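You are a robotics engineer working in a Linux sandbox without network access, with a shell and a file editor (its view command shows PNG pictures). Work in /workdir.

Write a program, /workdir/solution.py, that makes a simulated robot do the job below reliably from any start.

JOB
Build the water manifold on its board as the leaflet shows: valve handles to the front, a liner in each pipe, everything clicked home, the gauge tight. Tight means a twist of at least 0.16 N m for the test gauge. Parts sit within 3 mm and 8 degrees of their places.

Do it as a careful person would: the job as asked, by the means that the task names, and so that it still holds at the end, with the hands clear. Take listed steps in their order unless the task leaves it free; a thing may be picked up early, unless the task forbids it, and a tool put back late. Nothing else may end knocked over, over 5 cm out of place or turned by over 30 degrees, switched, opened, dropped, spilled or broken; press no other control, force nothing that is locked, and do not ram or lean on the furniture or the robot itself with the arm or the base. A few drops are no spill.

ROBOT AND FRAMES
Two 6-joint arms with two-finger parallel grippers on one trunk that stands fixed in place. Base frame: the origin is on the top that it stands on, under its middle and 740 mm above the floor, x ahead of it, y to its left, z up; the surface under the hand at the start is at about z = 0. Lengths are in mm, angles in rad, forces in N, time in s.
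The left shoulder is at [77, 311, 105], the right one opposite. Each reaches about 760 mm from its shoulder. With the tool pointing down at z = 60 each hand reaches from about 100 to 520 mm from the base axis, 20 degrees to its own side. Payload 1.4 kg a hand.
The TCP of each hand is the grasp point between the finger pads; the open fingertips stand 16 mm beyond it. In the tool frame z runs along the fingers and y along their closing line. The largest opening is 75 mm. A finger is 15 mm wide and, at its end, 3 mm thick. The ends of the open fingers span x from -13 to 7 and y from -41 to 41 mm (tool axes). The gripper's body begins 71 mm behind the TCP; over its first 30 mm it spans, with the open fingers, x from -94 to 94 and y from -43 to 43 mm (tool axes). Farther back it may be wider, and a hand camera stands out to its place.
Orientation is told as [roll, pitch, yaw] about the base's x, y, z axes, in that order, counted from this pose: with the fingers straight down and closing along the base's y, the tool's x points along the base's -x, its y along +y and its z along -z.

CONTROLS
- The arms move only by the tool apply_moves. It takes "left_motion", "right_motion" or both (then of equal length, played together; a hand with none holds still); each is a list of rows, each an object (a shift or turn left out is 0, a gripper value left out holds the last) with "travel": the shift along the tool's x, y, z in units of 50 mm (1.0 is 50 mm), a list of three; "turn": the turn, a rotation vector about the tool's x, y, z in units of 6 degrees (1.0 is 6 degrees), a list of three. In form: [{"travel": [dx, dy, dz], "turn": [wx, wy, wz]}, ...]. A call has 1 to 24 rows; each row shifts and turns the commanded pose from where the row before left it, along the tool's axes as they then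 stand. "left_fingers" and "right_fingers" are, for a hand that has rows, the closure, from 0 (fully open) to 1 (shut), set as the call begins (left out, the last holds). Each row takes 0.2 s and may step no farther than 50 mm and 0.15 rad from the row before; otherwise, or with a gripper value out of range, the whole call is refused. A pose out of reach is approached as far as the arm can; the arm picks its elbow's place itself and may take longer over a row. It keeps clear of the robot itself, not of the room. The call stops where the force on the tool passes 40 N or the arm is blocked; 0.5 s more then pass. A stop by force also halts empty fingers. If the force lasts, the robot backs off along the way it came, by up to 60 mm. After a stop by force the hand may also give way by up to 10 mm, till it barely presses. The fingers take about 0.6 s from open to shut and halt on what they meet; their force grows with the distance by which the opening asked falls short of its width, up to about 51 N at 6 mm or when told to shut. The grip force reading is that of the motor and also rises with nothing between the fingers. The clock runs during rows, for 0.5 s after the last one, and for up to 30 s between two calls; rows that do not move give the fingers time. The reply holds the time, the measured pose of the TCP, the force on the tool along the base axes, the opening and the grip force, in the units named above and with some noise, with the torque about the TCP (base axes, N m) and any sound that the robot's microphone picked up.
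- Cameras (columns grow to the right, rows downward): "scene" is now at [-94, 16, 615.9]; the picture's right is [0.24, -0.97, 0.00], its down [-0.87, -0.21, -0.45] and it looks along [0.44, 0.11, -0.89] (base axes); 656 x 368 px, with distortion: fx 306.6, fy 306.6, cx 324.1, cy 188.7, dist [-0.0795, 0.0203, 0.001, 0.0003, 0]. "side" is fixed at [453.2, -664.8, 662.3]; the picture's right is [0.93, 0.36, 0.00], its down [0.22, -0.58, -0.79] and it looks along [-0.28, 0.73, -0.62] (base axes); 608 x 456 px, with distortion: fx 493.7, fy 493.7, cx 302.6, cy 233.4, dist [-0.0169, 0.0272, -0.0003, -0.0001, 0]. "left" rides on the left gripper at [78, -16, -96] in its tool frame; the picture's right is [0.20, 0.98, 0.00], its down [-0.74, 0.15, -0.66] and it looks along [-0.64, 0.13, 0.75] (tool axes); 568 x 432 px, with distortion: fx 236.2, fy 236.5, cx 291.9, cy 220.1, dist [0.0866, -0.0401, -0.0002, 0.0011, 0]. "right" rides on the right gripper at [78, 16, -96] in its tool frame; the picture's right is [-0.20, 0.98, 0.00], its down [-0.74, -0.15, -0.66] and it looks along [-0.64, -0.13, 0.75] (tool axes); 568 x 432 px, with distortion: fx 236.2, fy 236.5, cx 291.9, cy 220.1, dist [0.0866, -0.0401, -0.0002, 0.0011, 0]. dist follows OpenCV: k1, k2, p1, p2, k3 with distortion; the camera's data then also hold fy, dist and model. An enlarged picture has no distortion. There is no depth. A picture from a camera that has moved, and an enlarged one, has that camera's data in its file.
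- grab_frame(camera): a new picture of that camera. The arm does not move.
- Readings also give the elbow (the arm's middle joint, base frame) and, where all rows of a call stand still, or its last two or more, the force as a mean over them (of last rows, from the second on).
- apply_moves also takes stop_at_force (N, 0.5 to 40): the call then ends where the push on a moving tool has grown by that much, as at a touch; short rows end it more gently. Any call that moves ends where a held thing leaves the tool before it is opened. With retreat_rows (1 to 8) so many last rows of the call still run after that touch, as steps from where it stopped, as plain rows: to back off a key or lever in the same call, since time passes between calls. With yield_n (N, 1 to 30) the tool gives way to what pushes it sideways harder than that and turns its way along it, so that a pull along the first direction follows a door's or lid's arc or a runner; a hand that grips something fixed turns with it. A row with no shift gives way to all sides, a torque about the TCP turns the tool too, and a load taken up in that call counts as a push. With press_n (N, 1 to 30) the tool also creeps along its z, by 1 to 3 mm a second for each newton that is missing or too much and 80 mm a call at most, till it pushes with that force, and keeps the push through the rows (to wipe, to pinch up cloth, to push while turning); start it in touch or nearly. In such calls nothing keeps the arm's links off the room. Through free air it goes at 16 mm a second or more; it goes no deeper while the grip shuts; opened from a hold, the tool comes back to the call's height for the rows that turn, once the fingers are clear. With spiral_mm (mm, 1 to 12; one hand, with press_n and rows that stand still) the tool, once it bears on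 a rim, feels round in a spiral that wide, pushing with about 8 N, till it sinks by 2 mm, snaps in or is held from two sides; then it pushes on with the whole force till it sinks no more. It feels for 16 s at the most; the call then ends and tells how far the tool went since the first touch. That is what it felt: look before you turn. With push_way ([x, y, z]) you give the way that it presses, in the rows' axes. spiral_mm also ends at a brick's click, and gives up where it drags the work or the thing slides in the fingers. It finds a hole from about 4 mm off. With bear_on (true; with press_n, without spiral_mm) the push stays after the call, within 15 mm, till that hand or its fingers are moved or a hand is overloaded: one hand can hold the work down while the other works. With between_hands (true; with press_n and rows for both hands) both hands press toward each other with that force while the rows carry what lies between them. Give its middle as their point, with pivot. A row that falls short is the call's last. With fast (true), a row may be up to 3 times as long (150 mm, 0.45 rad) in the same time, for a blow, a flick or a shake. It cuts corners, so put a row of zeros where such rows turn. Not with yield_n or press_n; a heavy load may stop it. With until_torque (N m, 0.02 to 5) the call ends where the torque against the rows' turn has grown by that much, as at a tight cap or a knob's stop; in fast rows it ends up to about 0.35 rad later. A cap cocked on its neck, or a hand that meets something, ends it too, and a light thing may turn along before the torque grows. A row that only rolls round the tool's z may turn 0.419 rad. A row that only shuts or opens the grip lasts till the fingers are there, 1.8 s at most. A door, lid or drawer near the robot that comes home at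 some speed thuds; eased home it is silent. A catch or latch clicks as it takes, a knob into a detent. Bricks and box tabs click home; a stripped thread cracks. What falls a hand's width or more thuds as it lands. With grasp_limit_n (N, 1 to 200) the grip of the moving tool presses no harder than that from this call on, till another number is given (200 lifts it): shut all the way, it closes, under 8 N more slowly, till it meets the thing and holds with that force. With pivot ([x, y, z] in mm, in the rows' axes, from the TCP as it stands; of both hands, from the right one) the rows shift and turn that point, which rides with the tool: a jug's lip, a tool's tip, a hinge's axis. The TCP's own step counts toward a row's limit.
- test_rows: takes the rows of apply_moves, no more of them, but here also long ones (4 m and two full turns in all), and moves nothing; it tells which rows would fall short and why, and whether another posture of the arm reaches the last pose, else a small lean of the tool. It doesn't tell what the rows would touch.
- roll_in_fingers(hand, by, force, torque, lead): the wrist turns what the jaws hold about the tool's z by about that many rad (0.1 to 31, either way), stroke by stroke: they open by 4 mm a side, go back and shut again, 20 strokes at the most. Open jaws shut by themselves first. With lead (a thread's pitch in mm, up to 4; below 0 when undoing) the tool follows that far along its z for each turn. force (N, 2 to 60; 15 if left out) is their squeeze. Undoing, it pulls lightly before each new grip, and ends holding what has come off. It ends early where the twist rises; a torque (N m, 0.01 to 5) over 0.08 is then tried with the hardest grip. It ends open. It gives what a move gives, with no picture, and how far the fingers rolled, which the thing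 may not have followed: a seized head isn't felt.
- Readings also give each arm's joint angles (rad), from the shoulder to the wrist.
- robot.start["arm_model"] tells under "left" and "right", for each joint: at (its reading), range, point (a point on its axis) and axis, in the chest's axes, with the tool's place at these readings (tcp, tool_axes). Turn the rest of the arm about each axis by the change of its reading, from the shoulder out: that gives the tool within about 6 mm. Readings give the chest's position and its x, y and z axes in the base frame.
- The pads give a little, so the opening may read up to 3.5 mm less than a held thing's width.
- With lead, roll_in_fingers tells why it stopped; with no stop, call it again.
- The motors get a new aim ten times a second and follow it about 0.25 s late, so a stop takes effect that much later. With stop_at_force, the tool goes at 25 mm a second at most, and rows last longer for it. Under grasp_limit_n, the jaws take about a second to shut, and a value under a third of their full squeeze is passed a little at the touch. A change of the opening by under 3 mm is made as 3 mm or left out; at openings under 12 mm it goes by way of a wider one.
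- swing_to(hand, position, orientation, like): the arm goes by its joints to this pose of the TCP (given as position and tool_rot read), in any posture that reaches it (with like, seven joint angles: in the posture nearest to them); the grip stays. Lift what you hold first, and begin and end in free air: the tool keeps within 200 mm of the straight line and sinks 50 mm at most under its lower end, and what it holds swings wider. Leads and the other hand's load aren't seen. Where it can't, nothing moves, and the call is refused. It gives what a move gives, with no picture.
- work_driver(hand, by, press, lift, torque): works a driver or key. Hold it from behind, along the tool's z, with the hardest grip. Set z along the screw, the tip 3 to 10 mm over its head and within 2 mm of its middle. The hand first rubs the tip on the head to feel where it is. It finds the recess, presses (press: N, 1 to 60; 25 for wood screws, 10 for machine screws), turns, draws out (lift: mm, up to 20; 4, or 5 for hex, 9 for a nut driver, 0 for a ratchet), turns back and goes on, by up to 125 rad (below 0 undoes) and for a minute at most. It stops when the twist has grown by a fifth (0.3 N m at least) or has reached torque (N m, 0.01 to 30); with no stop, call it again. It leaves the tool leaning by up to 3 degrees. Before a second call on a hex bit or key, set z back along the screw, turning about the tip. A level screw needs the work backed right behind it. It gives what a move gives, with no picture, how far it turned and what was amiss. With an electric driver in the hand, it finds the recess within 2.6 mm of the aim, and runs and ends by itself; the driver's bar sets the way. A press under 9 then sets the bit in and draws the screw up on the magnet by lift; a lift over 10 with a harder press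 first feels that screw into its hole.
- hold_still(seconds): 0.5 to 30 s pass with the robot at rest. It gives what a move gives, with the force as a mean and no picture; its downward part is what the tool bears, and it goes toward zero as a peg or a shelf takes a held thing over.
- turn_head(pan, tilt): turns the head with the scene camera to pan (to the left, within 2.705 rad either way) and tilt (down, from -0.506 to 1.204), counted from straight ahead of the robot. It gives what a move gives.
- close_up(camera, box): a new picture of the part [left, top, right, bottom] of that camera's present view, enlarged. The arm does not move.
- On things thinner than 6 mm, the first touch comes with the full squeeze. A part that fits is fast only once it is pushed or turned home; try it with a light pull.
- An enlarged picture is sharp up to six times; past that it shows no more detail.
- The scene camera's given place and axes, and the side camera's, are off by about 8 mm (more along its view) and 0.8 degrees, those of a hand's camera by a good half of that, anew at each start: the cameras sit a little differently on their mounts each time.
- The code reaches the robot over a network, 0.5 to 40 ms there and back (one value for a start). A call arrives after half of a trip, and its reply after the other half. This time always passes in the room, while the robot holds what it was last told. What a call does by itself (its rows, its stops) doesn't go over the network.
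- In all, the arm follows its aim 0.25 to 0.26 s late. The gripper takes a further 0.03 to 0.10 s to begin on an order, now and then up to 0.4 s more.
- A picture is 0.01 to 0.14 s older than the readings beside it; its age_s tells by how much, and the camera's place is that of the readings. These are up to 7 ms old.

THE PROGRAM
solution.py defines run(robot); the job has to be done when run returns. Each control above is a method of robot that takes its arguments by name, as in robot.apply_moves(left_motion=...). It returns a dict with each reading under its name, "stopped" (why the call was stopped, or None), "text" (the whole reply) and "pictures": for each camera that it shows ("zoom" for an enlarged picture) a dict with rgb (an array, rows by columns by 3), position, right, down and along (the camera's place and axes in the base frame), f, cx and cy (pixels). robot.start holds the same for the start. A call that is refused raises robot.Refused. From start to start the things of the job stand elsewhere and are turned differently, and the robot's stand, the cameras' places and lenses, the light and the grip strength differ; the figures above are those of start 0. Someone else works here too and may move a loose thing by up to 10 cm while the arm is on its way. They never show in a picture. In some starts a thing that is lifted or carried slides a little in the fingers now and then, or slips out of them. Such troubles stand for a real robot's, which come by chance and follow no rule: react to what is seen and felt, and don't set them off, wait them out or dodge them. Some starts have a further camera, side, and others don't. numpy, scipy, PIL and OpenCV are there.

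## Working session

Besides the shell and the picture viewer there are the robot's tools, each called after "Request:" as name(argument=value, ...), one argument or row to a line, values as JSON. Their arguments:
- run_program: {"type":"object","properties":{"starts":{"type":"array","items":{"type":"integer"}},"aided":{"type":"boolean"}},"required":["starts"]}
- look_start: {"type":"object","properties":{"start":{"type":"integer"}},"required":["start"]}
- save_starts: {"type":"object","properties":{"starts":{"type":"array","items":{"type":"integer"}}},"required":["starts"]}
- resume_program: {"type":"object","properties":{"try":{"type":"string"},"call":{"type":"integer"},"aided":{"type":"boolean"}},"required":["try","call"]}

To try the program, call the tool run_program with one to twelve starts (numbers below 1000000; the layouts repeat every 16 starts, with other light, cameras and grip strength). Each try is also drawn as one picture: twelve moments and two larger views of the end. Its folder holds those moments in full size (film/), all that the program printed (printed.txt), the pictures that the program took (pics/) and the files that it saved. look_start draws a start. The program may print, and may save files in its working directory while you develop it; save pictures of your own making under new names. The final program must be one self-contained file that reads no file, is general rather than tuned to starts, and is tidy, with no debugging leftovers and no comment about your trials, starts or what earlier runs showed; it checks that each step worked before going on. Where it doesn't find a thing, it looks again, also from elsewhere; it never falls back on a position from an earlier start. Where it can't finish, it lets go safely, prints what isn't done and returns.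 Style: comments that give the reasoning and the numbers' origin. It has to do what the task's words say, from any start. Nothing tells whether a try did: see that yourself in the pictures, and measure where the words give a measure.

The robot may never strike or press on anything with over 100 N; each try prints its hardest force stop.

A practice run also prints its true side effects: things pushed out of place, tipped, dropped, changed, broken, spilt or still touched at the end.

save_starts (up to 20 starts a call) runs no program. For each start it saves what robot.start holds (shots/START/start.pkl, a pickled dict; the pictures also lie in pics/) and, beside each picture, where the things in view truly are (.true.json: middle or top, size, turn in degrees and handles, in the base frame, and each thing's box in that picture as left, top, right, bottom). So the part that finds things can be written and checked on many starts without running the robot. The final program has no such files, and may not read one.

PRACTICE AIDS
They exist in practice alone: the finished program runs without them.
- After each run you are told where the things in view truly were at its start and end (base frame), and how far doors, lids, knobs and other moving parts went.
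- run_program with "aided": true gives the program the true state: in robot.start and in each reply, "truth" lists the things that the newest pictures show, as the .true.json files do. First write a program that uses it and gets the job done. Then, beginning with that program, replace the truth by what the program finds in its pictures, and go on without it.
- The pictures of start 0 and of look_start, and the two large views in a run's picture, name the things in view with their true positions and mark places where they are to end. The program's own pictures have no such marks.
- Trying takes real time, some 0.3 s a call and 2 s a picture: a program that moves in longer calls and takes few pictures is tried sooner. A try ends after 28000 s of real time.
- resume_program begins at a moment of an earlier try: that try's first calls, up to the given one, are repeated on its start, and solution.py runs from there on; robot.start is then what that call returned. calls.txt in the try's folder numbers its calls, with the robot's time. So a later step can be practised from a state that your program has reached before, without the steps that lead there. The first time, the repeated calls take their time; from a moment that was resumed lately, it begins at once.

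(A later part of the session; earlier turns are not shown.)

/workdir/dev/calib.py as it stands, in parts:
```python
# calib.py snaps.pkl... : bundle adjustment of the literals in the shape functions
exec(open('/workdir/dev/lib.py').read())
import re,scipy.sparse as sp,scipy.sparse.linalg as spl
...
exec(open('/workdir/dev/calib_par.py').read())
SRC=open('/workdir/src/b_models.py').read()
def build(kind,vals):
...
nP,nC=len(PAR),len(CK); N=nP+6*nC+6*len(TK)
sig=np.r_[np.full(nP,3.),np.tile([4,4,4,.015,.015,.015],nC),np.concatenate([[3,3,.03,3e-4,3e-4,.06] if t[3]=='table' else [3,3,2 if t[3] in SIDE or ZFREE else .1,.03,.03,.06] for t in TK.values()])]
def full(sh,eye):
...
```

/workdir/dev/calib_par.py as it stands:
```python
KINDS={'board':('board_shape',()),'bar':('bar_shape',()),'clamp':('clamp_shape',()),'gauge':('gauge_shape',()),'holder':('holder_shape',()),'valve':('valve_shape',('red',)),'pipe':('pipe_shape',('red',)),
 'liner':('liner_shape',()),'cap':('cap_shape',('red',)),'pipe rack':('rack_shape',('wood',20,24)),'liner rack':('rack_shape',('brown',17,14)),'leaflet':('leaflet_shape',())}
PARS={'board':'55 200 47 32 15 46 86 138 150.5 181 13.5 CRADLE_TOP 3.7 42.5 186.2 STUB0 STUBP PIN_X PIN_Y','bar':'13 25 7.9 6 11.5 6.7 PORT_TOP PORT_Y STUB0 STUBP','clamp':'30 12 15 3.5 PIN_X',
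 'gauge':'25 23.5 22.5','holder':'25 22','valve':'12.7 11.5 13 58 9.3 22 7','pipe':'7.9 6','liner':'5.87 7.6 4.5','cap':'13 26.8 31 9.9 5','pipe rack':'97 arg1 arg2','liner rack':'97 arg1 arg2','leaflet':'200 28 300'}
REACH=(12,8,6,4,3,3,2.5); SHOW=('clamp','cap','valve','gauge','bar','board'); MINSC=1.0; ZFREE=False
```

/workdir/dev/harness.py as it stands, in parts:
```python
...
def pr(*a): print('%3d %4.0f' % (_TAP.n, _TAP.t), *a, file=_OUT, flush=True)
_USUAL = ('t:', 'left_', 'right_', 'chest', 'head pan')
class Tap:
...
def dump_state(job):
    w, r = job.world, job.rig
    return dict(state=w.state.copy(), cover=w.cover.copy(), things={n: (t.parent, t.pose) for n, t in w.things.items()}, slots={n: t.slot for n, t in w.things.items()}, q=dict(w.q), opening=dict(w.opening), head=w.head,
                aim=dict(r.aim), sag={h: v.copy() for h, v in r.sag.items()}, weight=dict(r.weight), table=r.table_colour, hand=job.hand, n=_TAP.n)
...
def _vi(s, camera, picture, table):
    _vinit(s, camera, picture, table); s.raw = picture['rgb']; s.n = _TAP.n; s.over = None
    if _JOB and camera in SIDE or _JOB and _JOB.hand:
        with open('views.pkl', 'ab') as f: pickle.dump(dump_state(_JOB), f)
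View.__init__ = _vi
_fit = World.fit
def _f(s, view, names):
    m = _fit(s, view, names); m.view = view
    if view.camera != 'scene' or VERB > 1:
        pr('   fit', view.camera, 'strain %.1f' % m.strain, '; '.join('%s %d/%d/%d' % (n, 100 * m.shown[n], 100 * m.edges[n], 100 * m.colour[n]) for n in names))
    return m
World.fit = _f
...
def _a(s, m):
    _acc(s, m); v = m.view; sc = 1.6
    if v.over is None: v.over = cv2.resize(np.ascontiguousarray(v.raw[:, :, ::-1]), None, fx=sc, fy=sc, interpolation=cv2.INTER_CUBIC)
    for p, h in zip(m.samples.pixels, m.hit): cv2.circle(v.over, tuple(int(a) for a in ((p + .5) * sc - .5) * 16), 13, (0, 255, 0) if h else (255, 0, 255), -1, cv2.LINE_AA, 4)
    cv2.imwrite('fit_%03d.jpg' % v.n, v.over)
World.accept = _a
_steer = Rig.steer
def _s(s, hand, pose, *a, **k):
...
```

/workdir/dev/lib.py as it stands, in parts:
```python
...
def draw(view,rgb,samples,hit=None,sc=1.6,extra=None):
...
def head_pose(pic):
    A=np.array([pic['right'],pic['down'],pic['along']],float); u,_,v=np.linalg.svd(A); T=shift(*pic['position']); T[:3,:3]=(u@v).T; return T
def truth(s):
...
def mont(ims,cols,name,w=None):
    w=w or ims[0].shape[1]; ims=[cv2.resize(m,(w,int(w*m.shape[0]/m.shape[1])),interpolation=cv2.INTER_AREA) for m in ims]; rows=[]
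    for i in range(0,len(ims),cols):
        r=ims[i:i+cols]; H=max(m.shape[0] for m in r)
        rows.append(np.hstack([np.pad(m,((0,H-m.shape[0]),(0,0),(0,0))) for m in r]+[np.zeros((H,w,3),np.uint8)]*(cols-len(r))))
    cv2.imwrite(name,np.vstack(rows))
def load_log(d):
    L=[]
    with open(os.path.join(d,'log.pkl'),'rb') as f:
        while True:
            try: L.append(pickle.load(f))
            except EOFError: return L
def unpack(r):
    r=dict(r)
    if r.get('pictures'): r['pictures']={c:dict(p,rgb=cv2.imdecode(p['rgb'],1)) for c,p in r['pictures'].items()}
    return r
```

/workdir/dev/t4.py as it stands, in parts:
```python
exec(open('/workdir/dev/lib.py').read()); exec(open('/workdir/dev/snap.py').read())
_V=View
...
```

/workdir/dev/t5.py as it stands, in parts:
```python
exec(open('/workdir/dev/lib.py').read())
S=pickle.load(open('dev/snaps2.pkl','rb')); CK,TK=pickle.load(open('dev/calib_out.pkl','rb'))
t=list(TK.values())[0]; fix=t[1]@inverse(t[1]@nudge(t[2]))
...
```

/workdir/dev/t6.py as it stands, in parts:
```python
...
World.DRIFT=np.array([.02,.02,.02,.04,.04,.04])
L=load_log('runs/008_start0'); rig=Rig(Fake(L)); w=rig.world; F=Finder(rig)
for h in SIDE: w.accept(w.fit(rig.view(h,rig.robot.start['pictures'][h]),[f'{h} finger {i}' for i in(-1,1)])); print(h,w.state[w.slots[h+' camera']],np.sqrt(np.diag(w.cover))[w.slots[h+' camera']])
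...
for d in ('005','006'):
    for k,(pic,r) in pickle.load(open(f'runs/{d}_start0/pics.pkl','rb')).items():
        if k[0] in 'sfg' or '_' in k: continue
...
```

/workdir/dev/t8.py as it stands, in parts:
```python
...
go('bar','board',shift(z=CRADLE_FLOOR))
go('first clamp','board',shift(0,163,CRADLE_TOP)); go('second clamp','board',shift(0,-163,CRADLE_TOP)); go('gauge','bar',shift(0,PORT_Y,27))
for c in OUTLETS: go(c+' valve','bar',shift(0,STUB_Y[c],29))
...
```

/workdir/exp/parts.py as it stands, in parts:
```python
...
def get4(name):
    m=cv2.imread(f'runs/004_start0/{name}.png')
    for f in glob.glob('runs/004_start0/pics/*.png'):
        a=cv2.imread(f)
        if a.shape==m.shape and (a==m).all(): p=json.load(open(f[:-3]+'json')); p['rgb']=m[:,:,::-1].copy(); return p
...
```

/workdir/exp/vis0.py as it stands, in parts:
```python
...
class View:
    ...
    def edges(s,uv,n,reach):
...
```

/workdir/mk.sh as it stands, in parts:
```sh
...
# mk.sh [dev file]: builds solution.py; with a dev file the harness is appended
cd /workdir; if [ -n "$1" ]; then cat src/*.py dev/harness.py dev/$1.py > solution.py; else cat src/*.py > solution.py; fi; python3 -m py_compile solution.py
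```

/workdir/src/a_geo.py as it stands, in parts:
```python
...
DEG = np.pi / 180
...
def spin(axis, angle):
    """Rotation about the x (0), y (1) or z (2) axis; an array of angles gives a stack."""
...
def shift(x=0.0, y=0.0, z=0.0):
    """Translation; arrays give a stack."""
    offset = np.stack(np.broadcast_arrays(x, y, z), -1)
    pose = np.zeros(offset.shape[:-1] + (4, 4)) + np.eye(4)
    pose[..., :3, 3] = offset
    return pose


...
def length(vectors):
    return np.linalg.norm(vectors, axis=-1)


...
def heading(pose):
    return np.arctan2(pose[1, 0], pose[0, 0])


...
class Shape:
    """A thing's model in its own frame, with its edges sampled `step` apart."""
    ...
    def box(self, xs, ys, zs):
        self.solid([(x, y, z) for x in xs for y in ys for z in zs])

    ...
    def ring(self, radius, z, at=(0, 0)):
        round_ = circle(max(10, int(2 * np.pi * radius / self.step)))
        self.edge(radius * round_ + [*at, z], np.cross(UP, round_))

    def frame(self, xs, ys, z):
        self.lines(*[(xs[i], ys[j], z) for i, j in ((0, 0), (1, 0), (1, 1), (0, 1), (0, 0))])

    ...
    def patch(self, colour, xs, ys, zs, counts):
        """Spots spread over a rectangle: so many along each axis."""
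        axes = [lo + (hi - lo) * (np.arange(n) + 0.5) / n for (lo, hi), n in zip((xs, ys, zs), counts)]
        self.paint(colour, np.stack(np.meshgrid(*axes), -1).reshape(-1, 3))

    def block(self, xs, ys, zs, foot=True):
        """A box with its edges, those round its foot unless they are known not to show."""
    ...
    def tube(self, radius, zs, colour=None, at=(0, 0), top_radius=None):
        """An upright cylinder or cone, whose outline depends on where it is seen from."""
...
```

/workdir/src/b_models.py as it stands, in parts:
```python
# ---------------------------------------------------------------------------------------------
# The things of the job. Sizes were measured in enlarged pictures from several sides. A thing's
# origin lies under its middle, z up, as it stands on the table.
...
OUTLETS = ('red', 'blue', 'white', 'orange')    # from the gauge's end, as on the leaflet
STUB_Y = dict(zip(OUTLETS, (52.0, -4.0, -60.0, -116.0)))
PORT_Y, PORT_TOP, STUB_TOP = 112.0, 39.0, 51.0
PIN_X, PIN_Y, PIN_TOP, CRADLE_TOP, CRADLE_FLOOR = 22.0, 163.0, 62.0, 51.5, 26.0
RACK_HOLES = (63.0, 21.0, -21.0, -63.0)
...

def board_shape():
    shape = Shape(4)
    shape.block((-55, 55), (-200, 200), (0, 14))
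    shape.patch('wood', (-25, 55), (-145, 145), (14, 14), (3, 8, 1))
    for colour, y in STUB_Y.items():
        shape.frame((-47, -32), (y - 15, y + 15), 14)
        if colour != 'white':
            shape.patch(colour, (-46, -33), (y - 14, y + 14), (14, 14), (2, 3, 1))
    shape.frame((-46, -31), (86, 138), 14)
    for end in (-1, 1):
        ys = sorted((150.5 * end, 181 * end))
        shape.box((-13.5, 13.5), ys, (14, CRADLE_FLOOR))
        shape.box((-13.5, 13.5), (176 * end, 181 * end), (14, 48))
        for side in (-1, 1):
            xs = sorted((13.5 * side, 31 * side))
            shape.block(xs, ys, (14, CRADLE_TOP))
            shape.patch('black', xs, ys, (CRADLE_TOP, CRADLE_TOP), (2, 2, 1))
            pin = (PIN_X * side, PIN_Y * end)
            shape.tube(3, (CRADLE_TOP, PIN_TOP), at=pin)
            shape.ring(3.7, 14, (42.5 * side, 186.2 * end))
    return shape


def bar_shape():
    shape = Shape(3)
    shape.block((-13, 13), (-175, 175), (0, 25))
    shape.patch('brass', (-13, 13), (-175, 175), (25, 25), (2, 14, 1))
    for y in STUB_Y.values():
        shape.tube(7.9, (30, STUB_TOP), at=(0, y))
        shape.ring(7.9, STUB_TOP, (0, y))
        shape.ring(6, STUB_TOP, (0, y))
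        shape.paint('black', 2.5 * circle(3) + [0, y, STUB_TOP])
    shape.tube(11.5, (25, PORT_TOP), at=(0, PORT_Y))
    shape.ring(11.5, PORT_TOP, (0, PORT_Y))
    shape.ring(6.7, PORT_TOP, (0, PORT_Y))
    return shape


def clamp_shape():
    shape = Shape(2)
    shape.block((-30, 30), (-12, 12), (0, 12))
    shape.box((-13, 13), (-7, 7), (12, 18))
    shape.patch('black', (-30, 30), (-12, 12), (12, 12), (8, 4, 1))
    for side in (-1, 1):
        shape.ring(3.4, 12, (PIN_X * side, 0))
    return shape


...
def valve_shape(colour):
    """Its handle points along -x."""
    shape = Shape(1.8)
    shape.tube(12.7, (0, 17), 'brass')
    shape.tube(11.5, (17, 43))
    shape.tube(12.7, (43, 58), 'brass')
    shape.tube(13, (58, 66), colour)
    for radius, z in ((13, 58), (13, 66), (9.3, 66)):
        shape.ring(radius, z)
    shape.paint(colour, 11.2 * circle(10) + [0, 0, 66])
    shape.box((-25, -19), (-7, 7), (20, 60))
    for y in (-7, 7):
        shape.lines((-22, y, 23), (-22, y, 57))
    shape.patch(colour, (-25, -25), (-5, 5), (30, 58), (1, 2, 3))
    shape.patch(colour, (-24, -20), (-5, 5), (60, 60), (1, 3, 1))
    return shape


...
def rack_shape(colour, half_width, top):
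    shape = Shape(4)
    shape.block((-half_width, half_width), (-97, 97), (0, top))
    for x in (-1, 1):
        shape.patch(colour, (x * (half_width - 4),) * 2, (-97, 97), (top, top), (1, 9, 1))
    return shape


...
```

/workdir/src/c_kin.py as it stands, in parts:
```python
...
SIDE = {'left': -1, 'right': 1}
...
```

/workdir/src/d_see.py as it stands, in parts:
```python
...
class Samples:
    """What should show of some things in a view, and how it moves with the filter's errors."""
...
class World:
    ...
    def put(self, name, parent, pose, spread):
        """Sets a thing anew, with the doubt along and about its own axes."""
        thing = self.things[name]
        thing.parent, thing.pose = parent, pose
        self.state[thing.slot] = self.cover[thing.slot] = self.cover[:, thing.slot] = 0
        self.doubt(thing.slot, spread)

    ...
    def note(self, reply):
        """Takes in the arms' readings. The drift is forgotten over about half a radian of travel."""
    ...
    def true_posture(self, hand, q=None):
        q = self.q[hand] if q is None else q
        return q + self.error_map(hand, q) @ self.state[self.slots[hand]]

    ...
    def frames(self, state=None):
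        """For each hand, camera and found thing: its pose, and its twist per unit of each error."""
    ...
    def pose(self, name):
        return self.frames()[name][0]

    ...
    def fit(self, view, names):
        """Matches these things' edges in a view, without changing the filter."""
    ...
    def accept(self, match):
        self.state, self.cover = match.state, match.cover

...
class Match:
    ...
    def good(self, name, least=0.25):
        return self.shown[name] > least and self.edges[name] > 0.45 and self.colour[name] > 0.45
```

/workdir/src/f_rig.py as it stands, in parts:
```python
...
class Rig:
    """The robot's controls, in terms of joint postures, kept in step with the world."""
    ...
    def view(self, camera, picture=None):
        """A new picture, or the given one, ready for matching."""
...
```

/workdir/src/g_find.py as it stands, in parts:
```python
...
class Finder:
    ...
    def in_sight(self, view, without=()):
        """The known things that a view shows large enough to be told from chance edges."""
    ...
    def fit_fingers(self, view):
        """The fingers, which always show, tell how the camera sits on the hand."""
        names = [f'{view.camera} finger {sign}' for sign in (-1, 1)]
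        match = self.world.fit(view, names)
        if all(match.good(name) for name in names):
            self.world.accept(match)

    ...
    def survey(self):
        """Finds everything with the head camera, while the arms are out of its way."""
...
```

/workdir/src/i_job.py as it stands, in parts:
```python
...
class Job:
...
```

View /workdir/view/m.png

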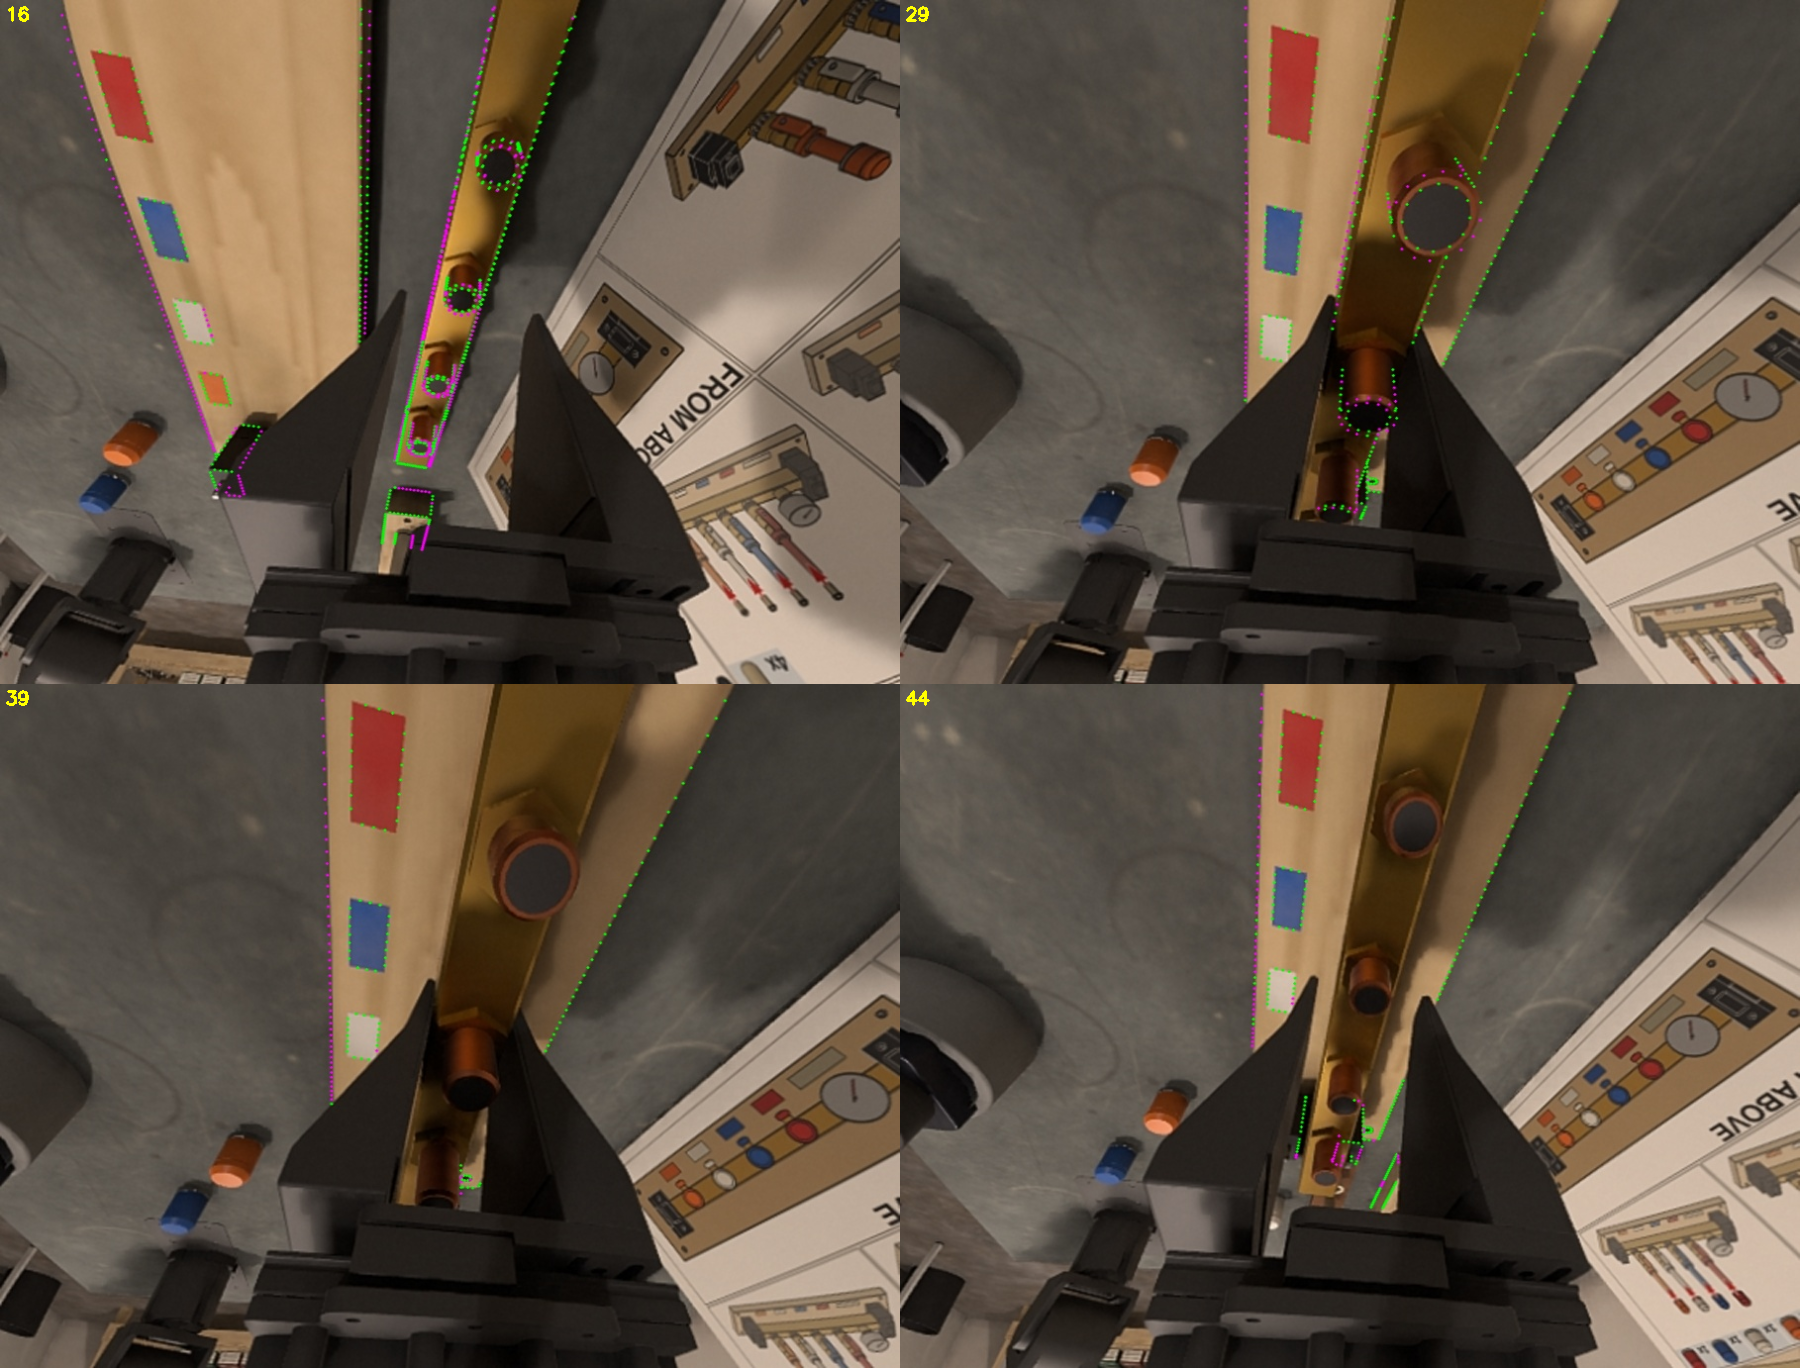

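```bash
cd /workdir; export OMP_NUM_THREADS=1; python3 - <<'EOF'
p='src/b_models.py'; s=open(p).read()
a=s.index("def board_shape"); b=s.index("def bar_shape")
s=s[:a]+'''def board_shape():
    shape = Shape(4)
    shape.block((-55, 55), (-200, 200), (0, BOARD_TOP), foot=False)
    shape.patch('wood', (-25, 55), (-145, 145), (BOARD_TOP, BOARD_TOP), (3, 8, 1))
    for colour, y in STUB_Y.items():
        shape.frame((-47, -32), (y - 15, y + 15), BOARD_TOP)
        if colour != 'white':
            shape.patch(colour, (-46, -33), (y - 14, y + 14), (BOARD_TOP, BOARD_TOP), (2, 3, 1))
    shape.frame((-47.1, -31.9), (86, 138), BOARD_TOP)
    for end in (-1, 1):
        ys = sorted((150.5 * end, 181 * end))
        shape.box((-13.5, 13.5), ys, (BOARD_TOP, CRADLE_FLOOR))
        shape.box((-13.5, 13.5), (176 * end, 181 * end), (BOARD_TOP, CRADLE_TOP))
        for side in (-1, 1):
            xs = sorted((13.5 * side, 31 * side))
            shape.block(xs, ys, (BOARD_TOP, CRADLE_TOP))
            shape.patch('black', xs, ys, (CRADLE_TOP, CRADLE_TOP), (2, 2, 1))
            shape.tube(3.01, (CRADLE_TOP, PIN_TOP), at=(PIN_X * side, PIN_Y * end))
            shape.ring(2.1, PIN_TOP, (PIN_X * side, PIN_Y * end))
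            shape.ring(3.7, BOARD_TOP, (42.5 * side, 186.2 * end))
    return shape


'''+s[b:]
s=s.replace("PIN_X, PIN_Y, PIN_TOP, CRADLE_TOP, CRADLE_FLOOR = 22.0, 163.0, 62.0, 51.5, 26.0","PIN_X, PIN_Y, PIN_TOP = 22.0, 163.0, 66.0\nBOARD_TOP, CRADLE_FLOOR, CRADLE_TOP = 17.0, 30.0, 55.5")
open(p,'w').write(s)
p='dev/calib.py'; s=open(p).read()
s=s.replace("np.tile([4,4,4,.015,.015,.015],nC)","np.tile([10,10,10,.04,.04,.04],nC)")
s=s.replace("[3,3,.03,3e-4,3e-4,.06] if t[3]=='table' else [3,3,2 if t[3] in SIDE or ZFREE else .1,.03,.03,.06] for t in TK.values()","t[3] for t in TK.values()")
open(p,'w').write(s)
EOF
cat > dev/snap.py <<'EOF'
SNAPS=[]
def snap(w,view,rgb,names,tag,sig):
    fr=w.frames(); cam=view.camera
    SNAPS.append(dict(cam=cam,rgb=cv2.imencode('.png',rgb)[1],focal=view.focal,centre=view.centre,bend=view.bend,table=view.table,
      camkey=(tag,cam,tuple(w.q[cam].round(4)) if cam in SIDE else tuple(w.head[:3,2].round(2))),C=fr[cam+' camera'][0],
      things={n:(fr[n][0],(tag,n,w.things[n].parent,w.things[n].pose.tobytes(),tuple(w.q[w.things[n].parent].round(4)) if w.things[n].parent in SIDE else 0),sig(n)) for n in names},
      poses={n:fr[n][0] for n in fr}, q={h:w.true_posture(h) for h in SIDE}))
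_V=View
class View(_V):
    def __init__(s,c,p,t): _V.__init__(s,c,p,t); s.table=t; s.raw=p['rgb']
class Fake:
    def __init__(s,L): s.start=unpack(L[0][2])
EOF
cat > dev/t9.py <<'EOF'
exec(open('/workdir/dev/lib.py').read()); exec(open('/workdir/dev/snap.py').read())
World.DRIFT=np.array([.01,.01,.01,.02,.02,.02])
L=load_log('runs/008_start0'); rig=Rig(Fake(L)); w=rig.world; F=Finder(rig)
for h in SIDE: F.fit_fingers(rig.view(h,rig.robot.start['pictures'][h]))
sp=(.3,.3,0,0,0,.005)
def P(n,x,y,yaw=-90,z=0,sp=sp): w.put(n,'table',shift(x,y,z)@spin(2,(yaw+90)*DEG),sp)
P('board',255,145); P('bar',364,159,-93); P('pipe rack',360,-190); P('liner rack',285,-190); P('gauge',390,565,z=8); P('holder',390,565); P('first clamp',401,497,-92); P('second clamp',385,432,-81)
for c,x,y,a in(('red',264,380,-116),('blue',109,454,-70),('white',277,471,-81),('orange',161,371,-114)):
    T=shift(x,y)@spin(2,(a+90)*DEG)@shift(6); w.put(c+' valve','table',T,(.5,.5,0,0,0,.01))
for c,y in(('white',-127),('red',-169),('orange',-211),('blue',-253)): P(c+' pipe',360,y,z=6); P(c+' liner',285,y,z=8)
for c,x,y in(('red',263.5,-305),('blue',84,-141),('white',227,-212),('orange',136,-54)): P(c+' cap',x,y,sp=(3,3,0,0,0,0))
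w.put('leaflet','table',shift(429,163)@spin(2,-6*DEG),np.zeros(6))
st,cv=w.state.copy(),w.cover.copy(); ims=[]
def sig(n): return [3,3,.03,3e-4,3e-4,1e-4] if 'cap' in n else [2,2,.03,3e-4,3e-4,.01] if 'valve' in n else [.3,.3,.1,.001,.001,.005] if n.split()[-1] in('bar','clamp','pipe','liner','gauge') else [.05,.05,.03,1e-4,1e-4,1e-4]
def one(k,pic,r,zooms=()):
    w.state,w.cover=st.copy(),cv.copy()
    w.note(r); h=min(SIDE,key=lambda h:length(w.pose(h+' camera')[:3,3]-pic['position']))
    v=rig.view(h,pic); names=F.in_sight(v)
    if not names: return
    m=w.fit(v,names)
    if m.state is None: return
    print(k,h,'%.2f'%m.hit.mean(),len(m.hit),' '.join('%s:%d'%(n.replace(' ','_'),100*m.edges[n]) for n in names if m.shown[n]>.1))
    if m.hit.mean()<.45: return
    w.accept(m); ims.append(draw(v,pic['rgb'],m.samples,m.hit)); snap(w,v,v.raw,names+['holder'],0,sig)
    for z in zooms: vz=View(h,z,rig.table_colour[h]); snap(w,vz,vz.raw,F.in_sight(vz)+['holder'],0,sig)
for d in ('005','006'):
    D=pickle.load(open(f'runs/{d}_start0/pics.pkl','rb'))
    for k,(pic,r) in D.items():
        if k[0] in 'sf' or '_' in k: continue
        one(k,pic,r,[p for kk,(p,_) in D.items() if kk.startswith(k+'_')])
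L=load_log('runs/004_start0'); print(type(L),len(L))
mont(ims[:12],3,'view/m.png',640); pickle.dump(SNAPS,open('dev/snaps2.pkl','wb')); print(len(SNAPS))
EOF
python3 dev/t9.py; sed -i "s/^PARS={'board':'[^']*'/PARS={'board':'55 200 47 32 15 47.1 31.9 86 138 150.5 181 13.5 BOARD_TOP CRADLE_TOP PIN_TOP 3.01 2.1 3.7 42.5 186.2 STUB0 STUBP PIN_X PIN_Y'/; s/'30 12 15 3.5 PIN_X'/'30 12 3.4 PIN_X'/" dev/calib_par.py; time python3 dev/calib.py dev/snaps2.pkl
```

```text
left0 left 0.71 1312 board:72 bar:62 first_clamp:84 second_clamp:90 red_valve:72 white_valve:65 orange_valve:76
left1 left 0.72 1371 board:73 bar:60 first_clamp:91 second_clamp:92 red_valve:61
left2 left 0.74 1462 board:74 bar:64 pipe_rack:81 liner_rack:93 red_pipe:47 blue_pipe:88 orange_pipe:86
left3 left 0.76 971 bar:68 pipe_rack:91 red_pipe:81 white_pipe:79 orange_pipe:79
left4 left 0.77 1107 bar:43 pipe_rack:90 liner_rack:95 red_pipe:86 blue_pipe:82 white_pipe:77 orange_pipe:85
left5 left 0.65 1332 board:60 bar:63 second_clamp:84 red_valve:59 white_valve:61
left6 left 0.71 1456 board:66 bar:69 pipe_rack:77 red_pipe:60 blue_pipe:84 white_pipe:72 orange_pipe:77
left7 left 0.74 1223 board:81 bar:69 first_clamp:85 second_clamp:90 red_valve:67 blue_valve:63 orange_valve:63
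right0 right 0.75 1115 board:74 bar:60 pipe_rack:85 liner_rack:82 blue_pipe:82 white_pipe:60 orange_pipe:75
right1 right 0.74 1243 board:73 bar:60 pipe_rack:93 liner_rack:81 second_clamp:87 white_pipe:83
right2 right 0.66 972 board:76 bar:57 pipe_rack:93 red_valve:86 white_pipe:64
right3 right 0.66 933 bar:62 first_clamp:73 second_clamp:85 red_valve:54 white_valve:54
right4 right 0.60 810 bar:50 pipe_rack:76 second_clamp:86 white_pipe:73
right5 right 0.64 1042 board:69 bar:58 red_valve:60
right6 right 0.70 1139 board:58 bar:53 pipe_rack:91 liner_rack:83 red_pipe:74 blue_pipe:78 white_pipe:69 orange_pipe:55
gside left 0.81 1146 board:82 bar:70 pipe_rack:88 liner_rack:90 red_pipe:75 blue_pipe:77 white_pipe:80 orange_pipe:78
a left 0.83 1085 board:68 bar:83 first_clamp:92 second_clamp:94 red_valve:71
b0 left 0.71 1105 board:68 bar:62 gauge:92 first_clamp:90 second_clamp:89 red_valve:51 white_valve:63 orange_valve:53
b left 0.66 1303 board:51 bar:55 gauge:83 first_clamp:80 second_clamp:89 red_valve:56 blue_valve:62 white_valve:75 orange_valve:47
c left 0.88 357 gauge:91 first_clamp:77 second_clamp:96
d right 0.74 909 pipe_rack:83 liner_rack:93 red_pipe:49 red_cap:64 blue_pipe:67 white_pipe:69 orange_pipe:71
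e0 right 0.60 1791 board:62 bar:52 pipe_rack:88 liner_rack:77 red_pipe:77 blue_cap:53 white_pipe:64 white_cap:5 orange_pipe:82 orange_cap:74
e right 0.62 1771 board:59 bar:58 pipe_rack:92 liner_rack:78 red_pipe:77 blue_cap:58 white_pipe:64 white_cap:3 orange_pipe:86 orange_cap:80
<class 'list'> 1
31
board hit 0.80 55->54.78(0.02) 200->200.06(0.07) 47->47.18(0.03) 32->32.08(0.03) 15->15.10(0.03) 47.1->46.30(0.05) 31.9->31.17(0.05) 86->86.19(0.10) 138->138.47(0.11) 150.5->150.72(0.05) 181->181.64(0.06) 13.5->13.33(0.03) BOARD_TOP->17.70(0.07) CRADLE_TOP->55.54(0.07) PIN_TOP->66.02(0.08) 3.01->2.87(0.03) 2.1->2.94(0.03) 3.7->3.68(0.04) 42.5->43.06(0.06) 186.2->186.65(0.07) STUB0->0.05(0.07) STUBP->0.19(0.03) PIN_X->21.98(0.03) PIN_Y->163.47(0.05)
     0:0.7 1:1.0 2:0.7 3:1.0 4:0.2 5:1.0 6:0.2 7:0.8 8:1.0 9:1.0 10:1.0 11:1.0 12:1.0 13:1.0 14:1.0 15:1.0 16:1.0 17:1.0 18:1.0 19:1.0 20:1.0 21:1.0 22:1.0 23:1.0 24:1.0 25:1.0 26:1.0 27:1.0 28:1.0 30:0.6 31:0.0 32:0.6 33:0.8 34:1.0 35:0.1 36:0.2 37:0.3 38:0.0 39:0.6 40:0.7 41:0.9 42:0.8 43:0.8 44:1.0 46:0.7 48:0.9 49:0.9 50:0.8 51:0.9 52:0.0 53:0.6 54:0.8 55:0.9 56:0.6 57:0.6 58:0.7 59:0.8 60:1.0 62:0.0 63:0.0 64:1.0 65:0.7 66:0.9 67:0.1 68:0.1 69:0.0 70:0.5 71:0.0 72:0.8 73:0.6 74:0.7 75:1.0 76:1.0 78:1.0 80:0.9 81:0.8 82:0.9 83:0.7 84:0.6 85:0.0 86:0.8 87:0.7 88:0.7 89:0.5 90:0.8 91:0.9
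bar hit 0.86 13->12.92(0.02) 25->23.70(0.03) 7.9->7.71(0.02) 6->5.81(0.03) 11.5->11.47(0.03) 6.7->6.45(0.06) PORT_TOP->38.57(0.07) PORT_Y->112.31(0.06) STUB0->0.08(0.06) STUBP->0.26(0.02)
     3:1.0 5:0.9 6:0.8 7:1.0 8:1.0 9:0.9 12:0.8 13:0.7 14:0.3 15:0.9 16:0.5 17:1.0 18:0.5 19:0.8 20:0.3 21:0.4 22:0.5 23:0.9 24:0.7 25:1.0 26:0.4 27:0.9 28:0.8 29:0.8 30:0.8 31:0.7
clamp hit 0.67 30->29.78(0.04) 12->11.99(0.02) 3.4->3.09(0.04) PIN_X->21.98(0.07)
     0:0.9 2:1.0 3:0.6 4:0.3 5:0.7 6:0.7 7:0.5 8:0.6 9:0.5 10:0.5 11:1.0 12:0.7 13:0.8
gauge hit 0.78 25->24.57(0.07) 23.5->23.27(0.20) 22.5->22.27(0.09)
     2:0.7 3:0.9 4:0.7 5:0.8
holder hit 0.13 25->23.14(0.05) 22->22.45(0.13)
valve hit 0.82 12.7->12.91(0.02) 11.5->12.31(0.03) 13->13.33(0.02) 58->57.21(0.04) 9.3->8.90(0.04) 22->24.48(0.07) 7->6.59(0.17)
     0:0.8 1:0.8 2:0.5 3:0.6 4:1.0 5:0.9 6:1.0 7:0.9 8:1.0 9:1.0 10:0.6 11:0.8
pipe hit 0.77 7.9->7.64(0.01) 6->5.75(0.04)
liner hit 1.00 5.87->5.86(0.05) 7.6->7.62(0.03) 4.5->4.49(0.04)
cap hit 0.60 13->12.37(0.09) 26.8->25.90(0.78) 31->30.05(0.75) 9.9->9.46(0.07) 5->3.89(0.94)
     0:0.5 1:0.5 2:0.7 3:0.6 4:0.4 5:0.7 6:0.7
pipe rack hit 0.92 97->94.92(0.05) arg1->20.02(0.04) arg2->23.84(0.05)
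liner rack hit 0.89 97->95.25(0.07) arg1->17.00(0.03) arg2->13.72(0.06)
leaflet hit 0.00 200->200.00(3.00) 28->28.00(3.00) 300->300.00(3.00)
real	0m10.024s
user	0m9.899s
sys	0m0.092s
```

```bash
cd /workdir; export OMP_NUM_THREADS=1; python3 - <<'EOF'
p='src/b_models.py'; s=open(p).read()
for a,b in [("(52.0, -4.0, -60.0, -116.0)","(52.1, -4.1, -60.3, -116.5)"),("112.0, 39.0, 51.0","112.3, 38.6, 51.0"),("22.0, 163.0, 66.0","22.0, 163.5, 66.0"),("17.0, 30.0, 55.5","18.0, 30.0, 55.6"),
 ("shape.frame((-47.1, -31.9), (86, 138)","shape.frame((-46.3, -31.2), (86.2, 138.4)"),("(-47, -32), (y - 15, y + 15)","(-47.1, -32.1), (y - 15, y + 15)"),("(42.5 * side, 186.2 * end)","(43 * side, 186.7 * end)"),
 ("shape.ring(2.1, PIN_TOP","shape.ring(2.9, PIN_TOP"),("150.5 * end, 181 * end","150.7 * end, 181.6 * end"),("(176 * end, 181 * end)","(176 * end, 181.6 * end)"),
 ("(-175, 175), (0, 25))","(-175, 175), (0, 23.8))"),("shape.ring(6, STUB_TOP","shape.ring(5.85, STUB_TOP"),("shape.ring(6.7, PORT_TOP","shape.ring(6.5, PORT_TOP"),("shape.ring(3.4, 12","shape.ring(3.2, 12"),
 ("(-97, 97), (0, top)","(-95, 95), (0, top)"),("(-97, 97), (top, top)","(-95, 95), (top, top)"),("shape.tube(12.7, (0, 17)","shape.tube(12.9, (0, 17)"),("shape.tube(11.5, (17, 43))","shape.tube(12.3, (17, 43))"),
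 ("shape.tube(12.7, (43, 58)","shape.tube(12.9, (43, 58)"),("shape.tube(13, (58, 66)","shape.tube(13.2, (58, 66)"),("((13, 58), (13, 66), (9.3, 66))","((13.2, 58), (13.2, 66), (9, 66))")]:
    assert a in s,a; s=s.replace(a,b)
open(p,'w').write(s)
p='dev/harness.py'; s=open(p).read()
s=s.replace("_USUAL = ('t:',","_USUAL = ('left joints allow', 'right joints allow', 't:',")
s=s.replace('''    if _JOB and camera in SIDE or _JOB and _JOB.hand:
        with open('views.pkl', 'ab') as f: pickle.dump(dump_state(_JOB), f)
''','''    if _JOB.hand:
        with open('views.pkl', 'ab') as f: pickle.dump(('before', s.n, camera, small(dump_state(_JOB))), f)
def small(S): return dict(S, cover=S['cover'].astype(np.float32))
''')
s=s.replace("    cv2.imwrite('fit_%03d.jpg' % v.n, v.over)","    cv2.imwrite('fit_%03d.jpg' % v.n, v.over)\n    if _JOB.hand:\n        with open('views.pkl', 'ab') as f: pickle.dump(('after', v.n, v.camera, dict(dump_state(_JOB), cover=None, names=[n for n in m.edges if m.good(n, .12)])), f)")
s=s.replace("for n in names))\n    return m","for n in names if m.shown[n] > .05))\n    return m")
open(p,'w').write(s)
EOF
cat >> dev/lib.py <<'EOF'
class Replay:
    Refused=Exception
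    def __init__(s,d): s.L=load_log(d); s.start=unpack(s.L[0][2]); s.i=0
    def __getattr__(s,name):
        def f(**k):
            j=s.i+1
            while j<len(s.L) and s.L[j][0]!=name and name!='apply_moves': j+=1
            if j<len(s.L) and s.L[j][0]==name: s.i=j
            return unpack(s.L[s.i][2])
        return f
_V=View
class View(_V):
    def __init__(s,c,p,t): _V.__init__(s,c,p,t); s.table=t; s.raw=p['rgb']
def rundir(n): return glob.glob(f'/workdir/runs/{n}*')[0]
def load_state(job,S):
    w,r=job.world,job.rig
    w.state,w.q,w.opening,w.head=S['state'].copy(),dict(S['q']),dict(S['opening']),S['head']
    if S['cover'] is not None: w.cover=S['cover'].astype(float)
    for n,(p,T) in S['things'].items(): w.things[n].parent,w.things[n].pose=p,T
    r.aim,r.sag,r.weight,r.table_colour,job.hand=dict(S['aim']),dict(S['sag']),dict(S['weight']),S['table'],S['hand']
def load_all(f):
    L=[]
    with open(f,'rb') as f:
        while True:
            try: L.append(pickle.load(f))
            except EOFError: return L
EOF
cat > dev/t10.py <<'EOF'
exec(open('/workdir/dev/lib.py').read())
job=Job(Replay(rundir(sys.argv[1]))); w=job.world; F=job.finder
of=w.fit; VS=[]
def fit(v,names):
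    m=of(v,names); n=names[0]
    if v not in VS and v.camera=='scene': VS.append(v)
    if m.state is not None and any(a in n for a in sys.argv[2:]): T=w.frames(m.state)[n][0]; print('   ',n,np.round([m.shown[n],m.edges[n],m.colour[n],m.strain],2),T[:3,3],round(heading(T)/DEG))
    return m
w.fit=fit; t=time.time(); F.survey(); print(time.time()-t)
names=[n for n,t in w.things.items() if t.parent and t.slot]
mont([draw(v,v.raw,Samples(w,v,names,w.state)) for v in VS[2:]],2,'view/m.png',900)
EOF
python3 dev/t10.py 009 valve cap
```

```text
    red valve [1.   0.87 0.76 0.46] [278.404 377.567   0.001] -5
    red valve [1.   0.84 0.76 0.33] [278.449 377.622   0.001] -4
    red valve [1.   0.82 0.53 0.43] [278.418 377.556   0.001] -117
    red valve [1.   0.81 0.54 0.35] [278.45  377.645   0.002] -74
    blue valve [0.92 0.91 0.67 0.44] [122.741 455.665   0.001] 26
    blue valve [0.92 0.88 0.59 0.5 ] [122.732 455.713   0.001] -98
    blue valve [0.92 0.88 0.59 0.44] [122.764 455.737   0.001] -106
    blue valve [0.92 0.88 0.52 0.28] [122.703 455.78    0.001] 115
    white valve [1.   0.92 0.77 0.39] [292.258 473.401   0.004] 2
    white valve [1.   0.92 0.78 0.36] [292.338 473.759   0.002] 2
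    white valve [1.   0.85 0.61 0.6 ] [292.324 473.377   0.003] -75
    white valve [1.   0.9  0.57 0.73] [292.304 473.312   0.003] 101
    orange valve [0.93 0.87 0.69 0.61] [174.715 368.515  -0.   ] -10
    orange valve [0.97 0.85 0.55 0.43] [174.721 368.516  -0.   ] 104
    orange valve [0.93 0.87 0.67 0.63] [174.755 368.57   -0.   ] -10
    orange valve [0.97 0.78 0.54 0.42] [174.754 368.571  -0.   ] 142
    red cap [1.   0.63 0.66 0.31] [ 273.861 -305.686   -0.005] 0
    red cap [1.   0.64 0.66 0.31] [ 273.925 -305.776   -0.004] 0
    red cap [0.21 0.88 0.5  0.17] [304.152 403.461   0.   ] 0
    blue cap [1.   0.72 0.63 0.28] [  93.156 -141.895   -0.002] 0
    blue cap [1.   0.64 0.64 0.39] [  92.918 -141.815   -0.003] 0
    white cap [1.   0.7  0.67 0.2 ] [ 237.844 -212.466   -0.004] 0
    white cap [1.   0.7  0.71 0.19] [ 237.747 -212.46    -0.004] 0
    orange cap [1.   0.7  0.64 0.21] [145.308 -54.476  -0.003] 0
    orange cap [1.   0.67 0.62 0.26] [145.463 -54.5    -0.003] 0
    orange cap [0.81 0.67 0.71 0.16] [145.171 -54.51   -0.002] 0
    orange cap [0.32 0.92 0.5  0.18] [193.598 393.724   0.001] 0
21.55419945716858
```

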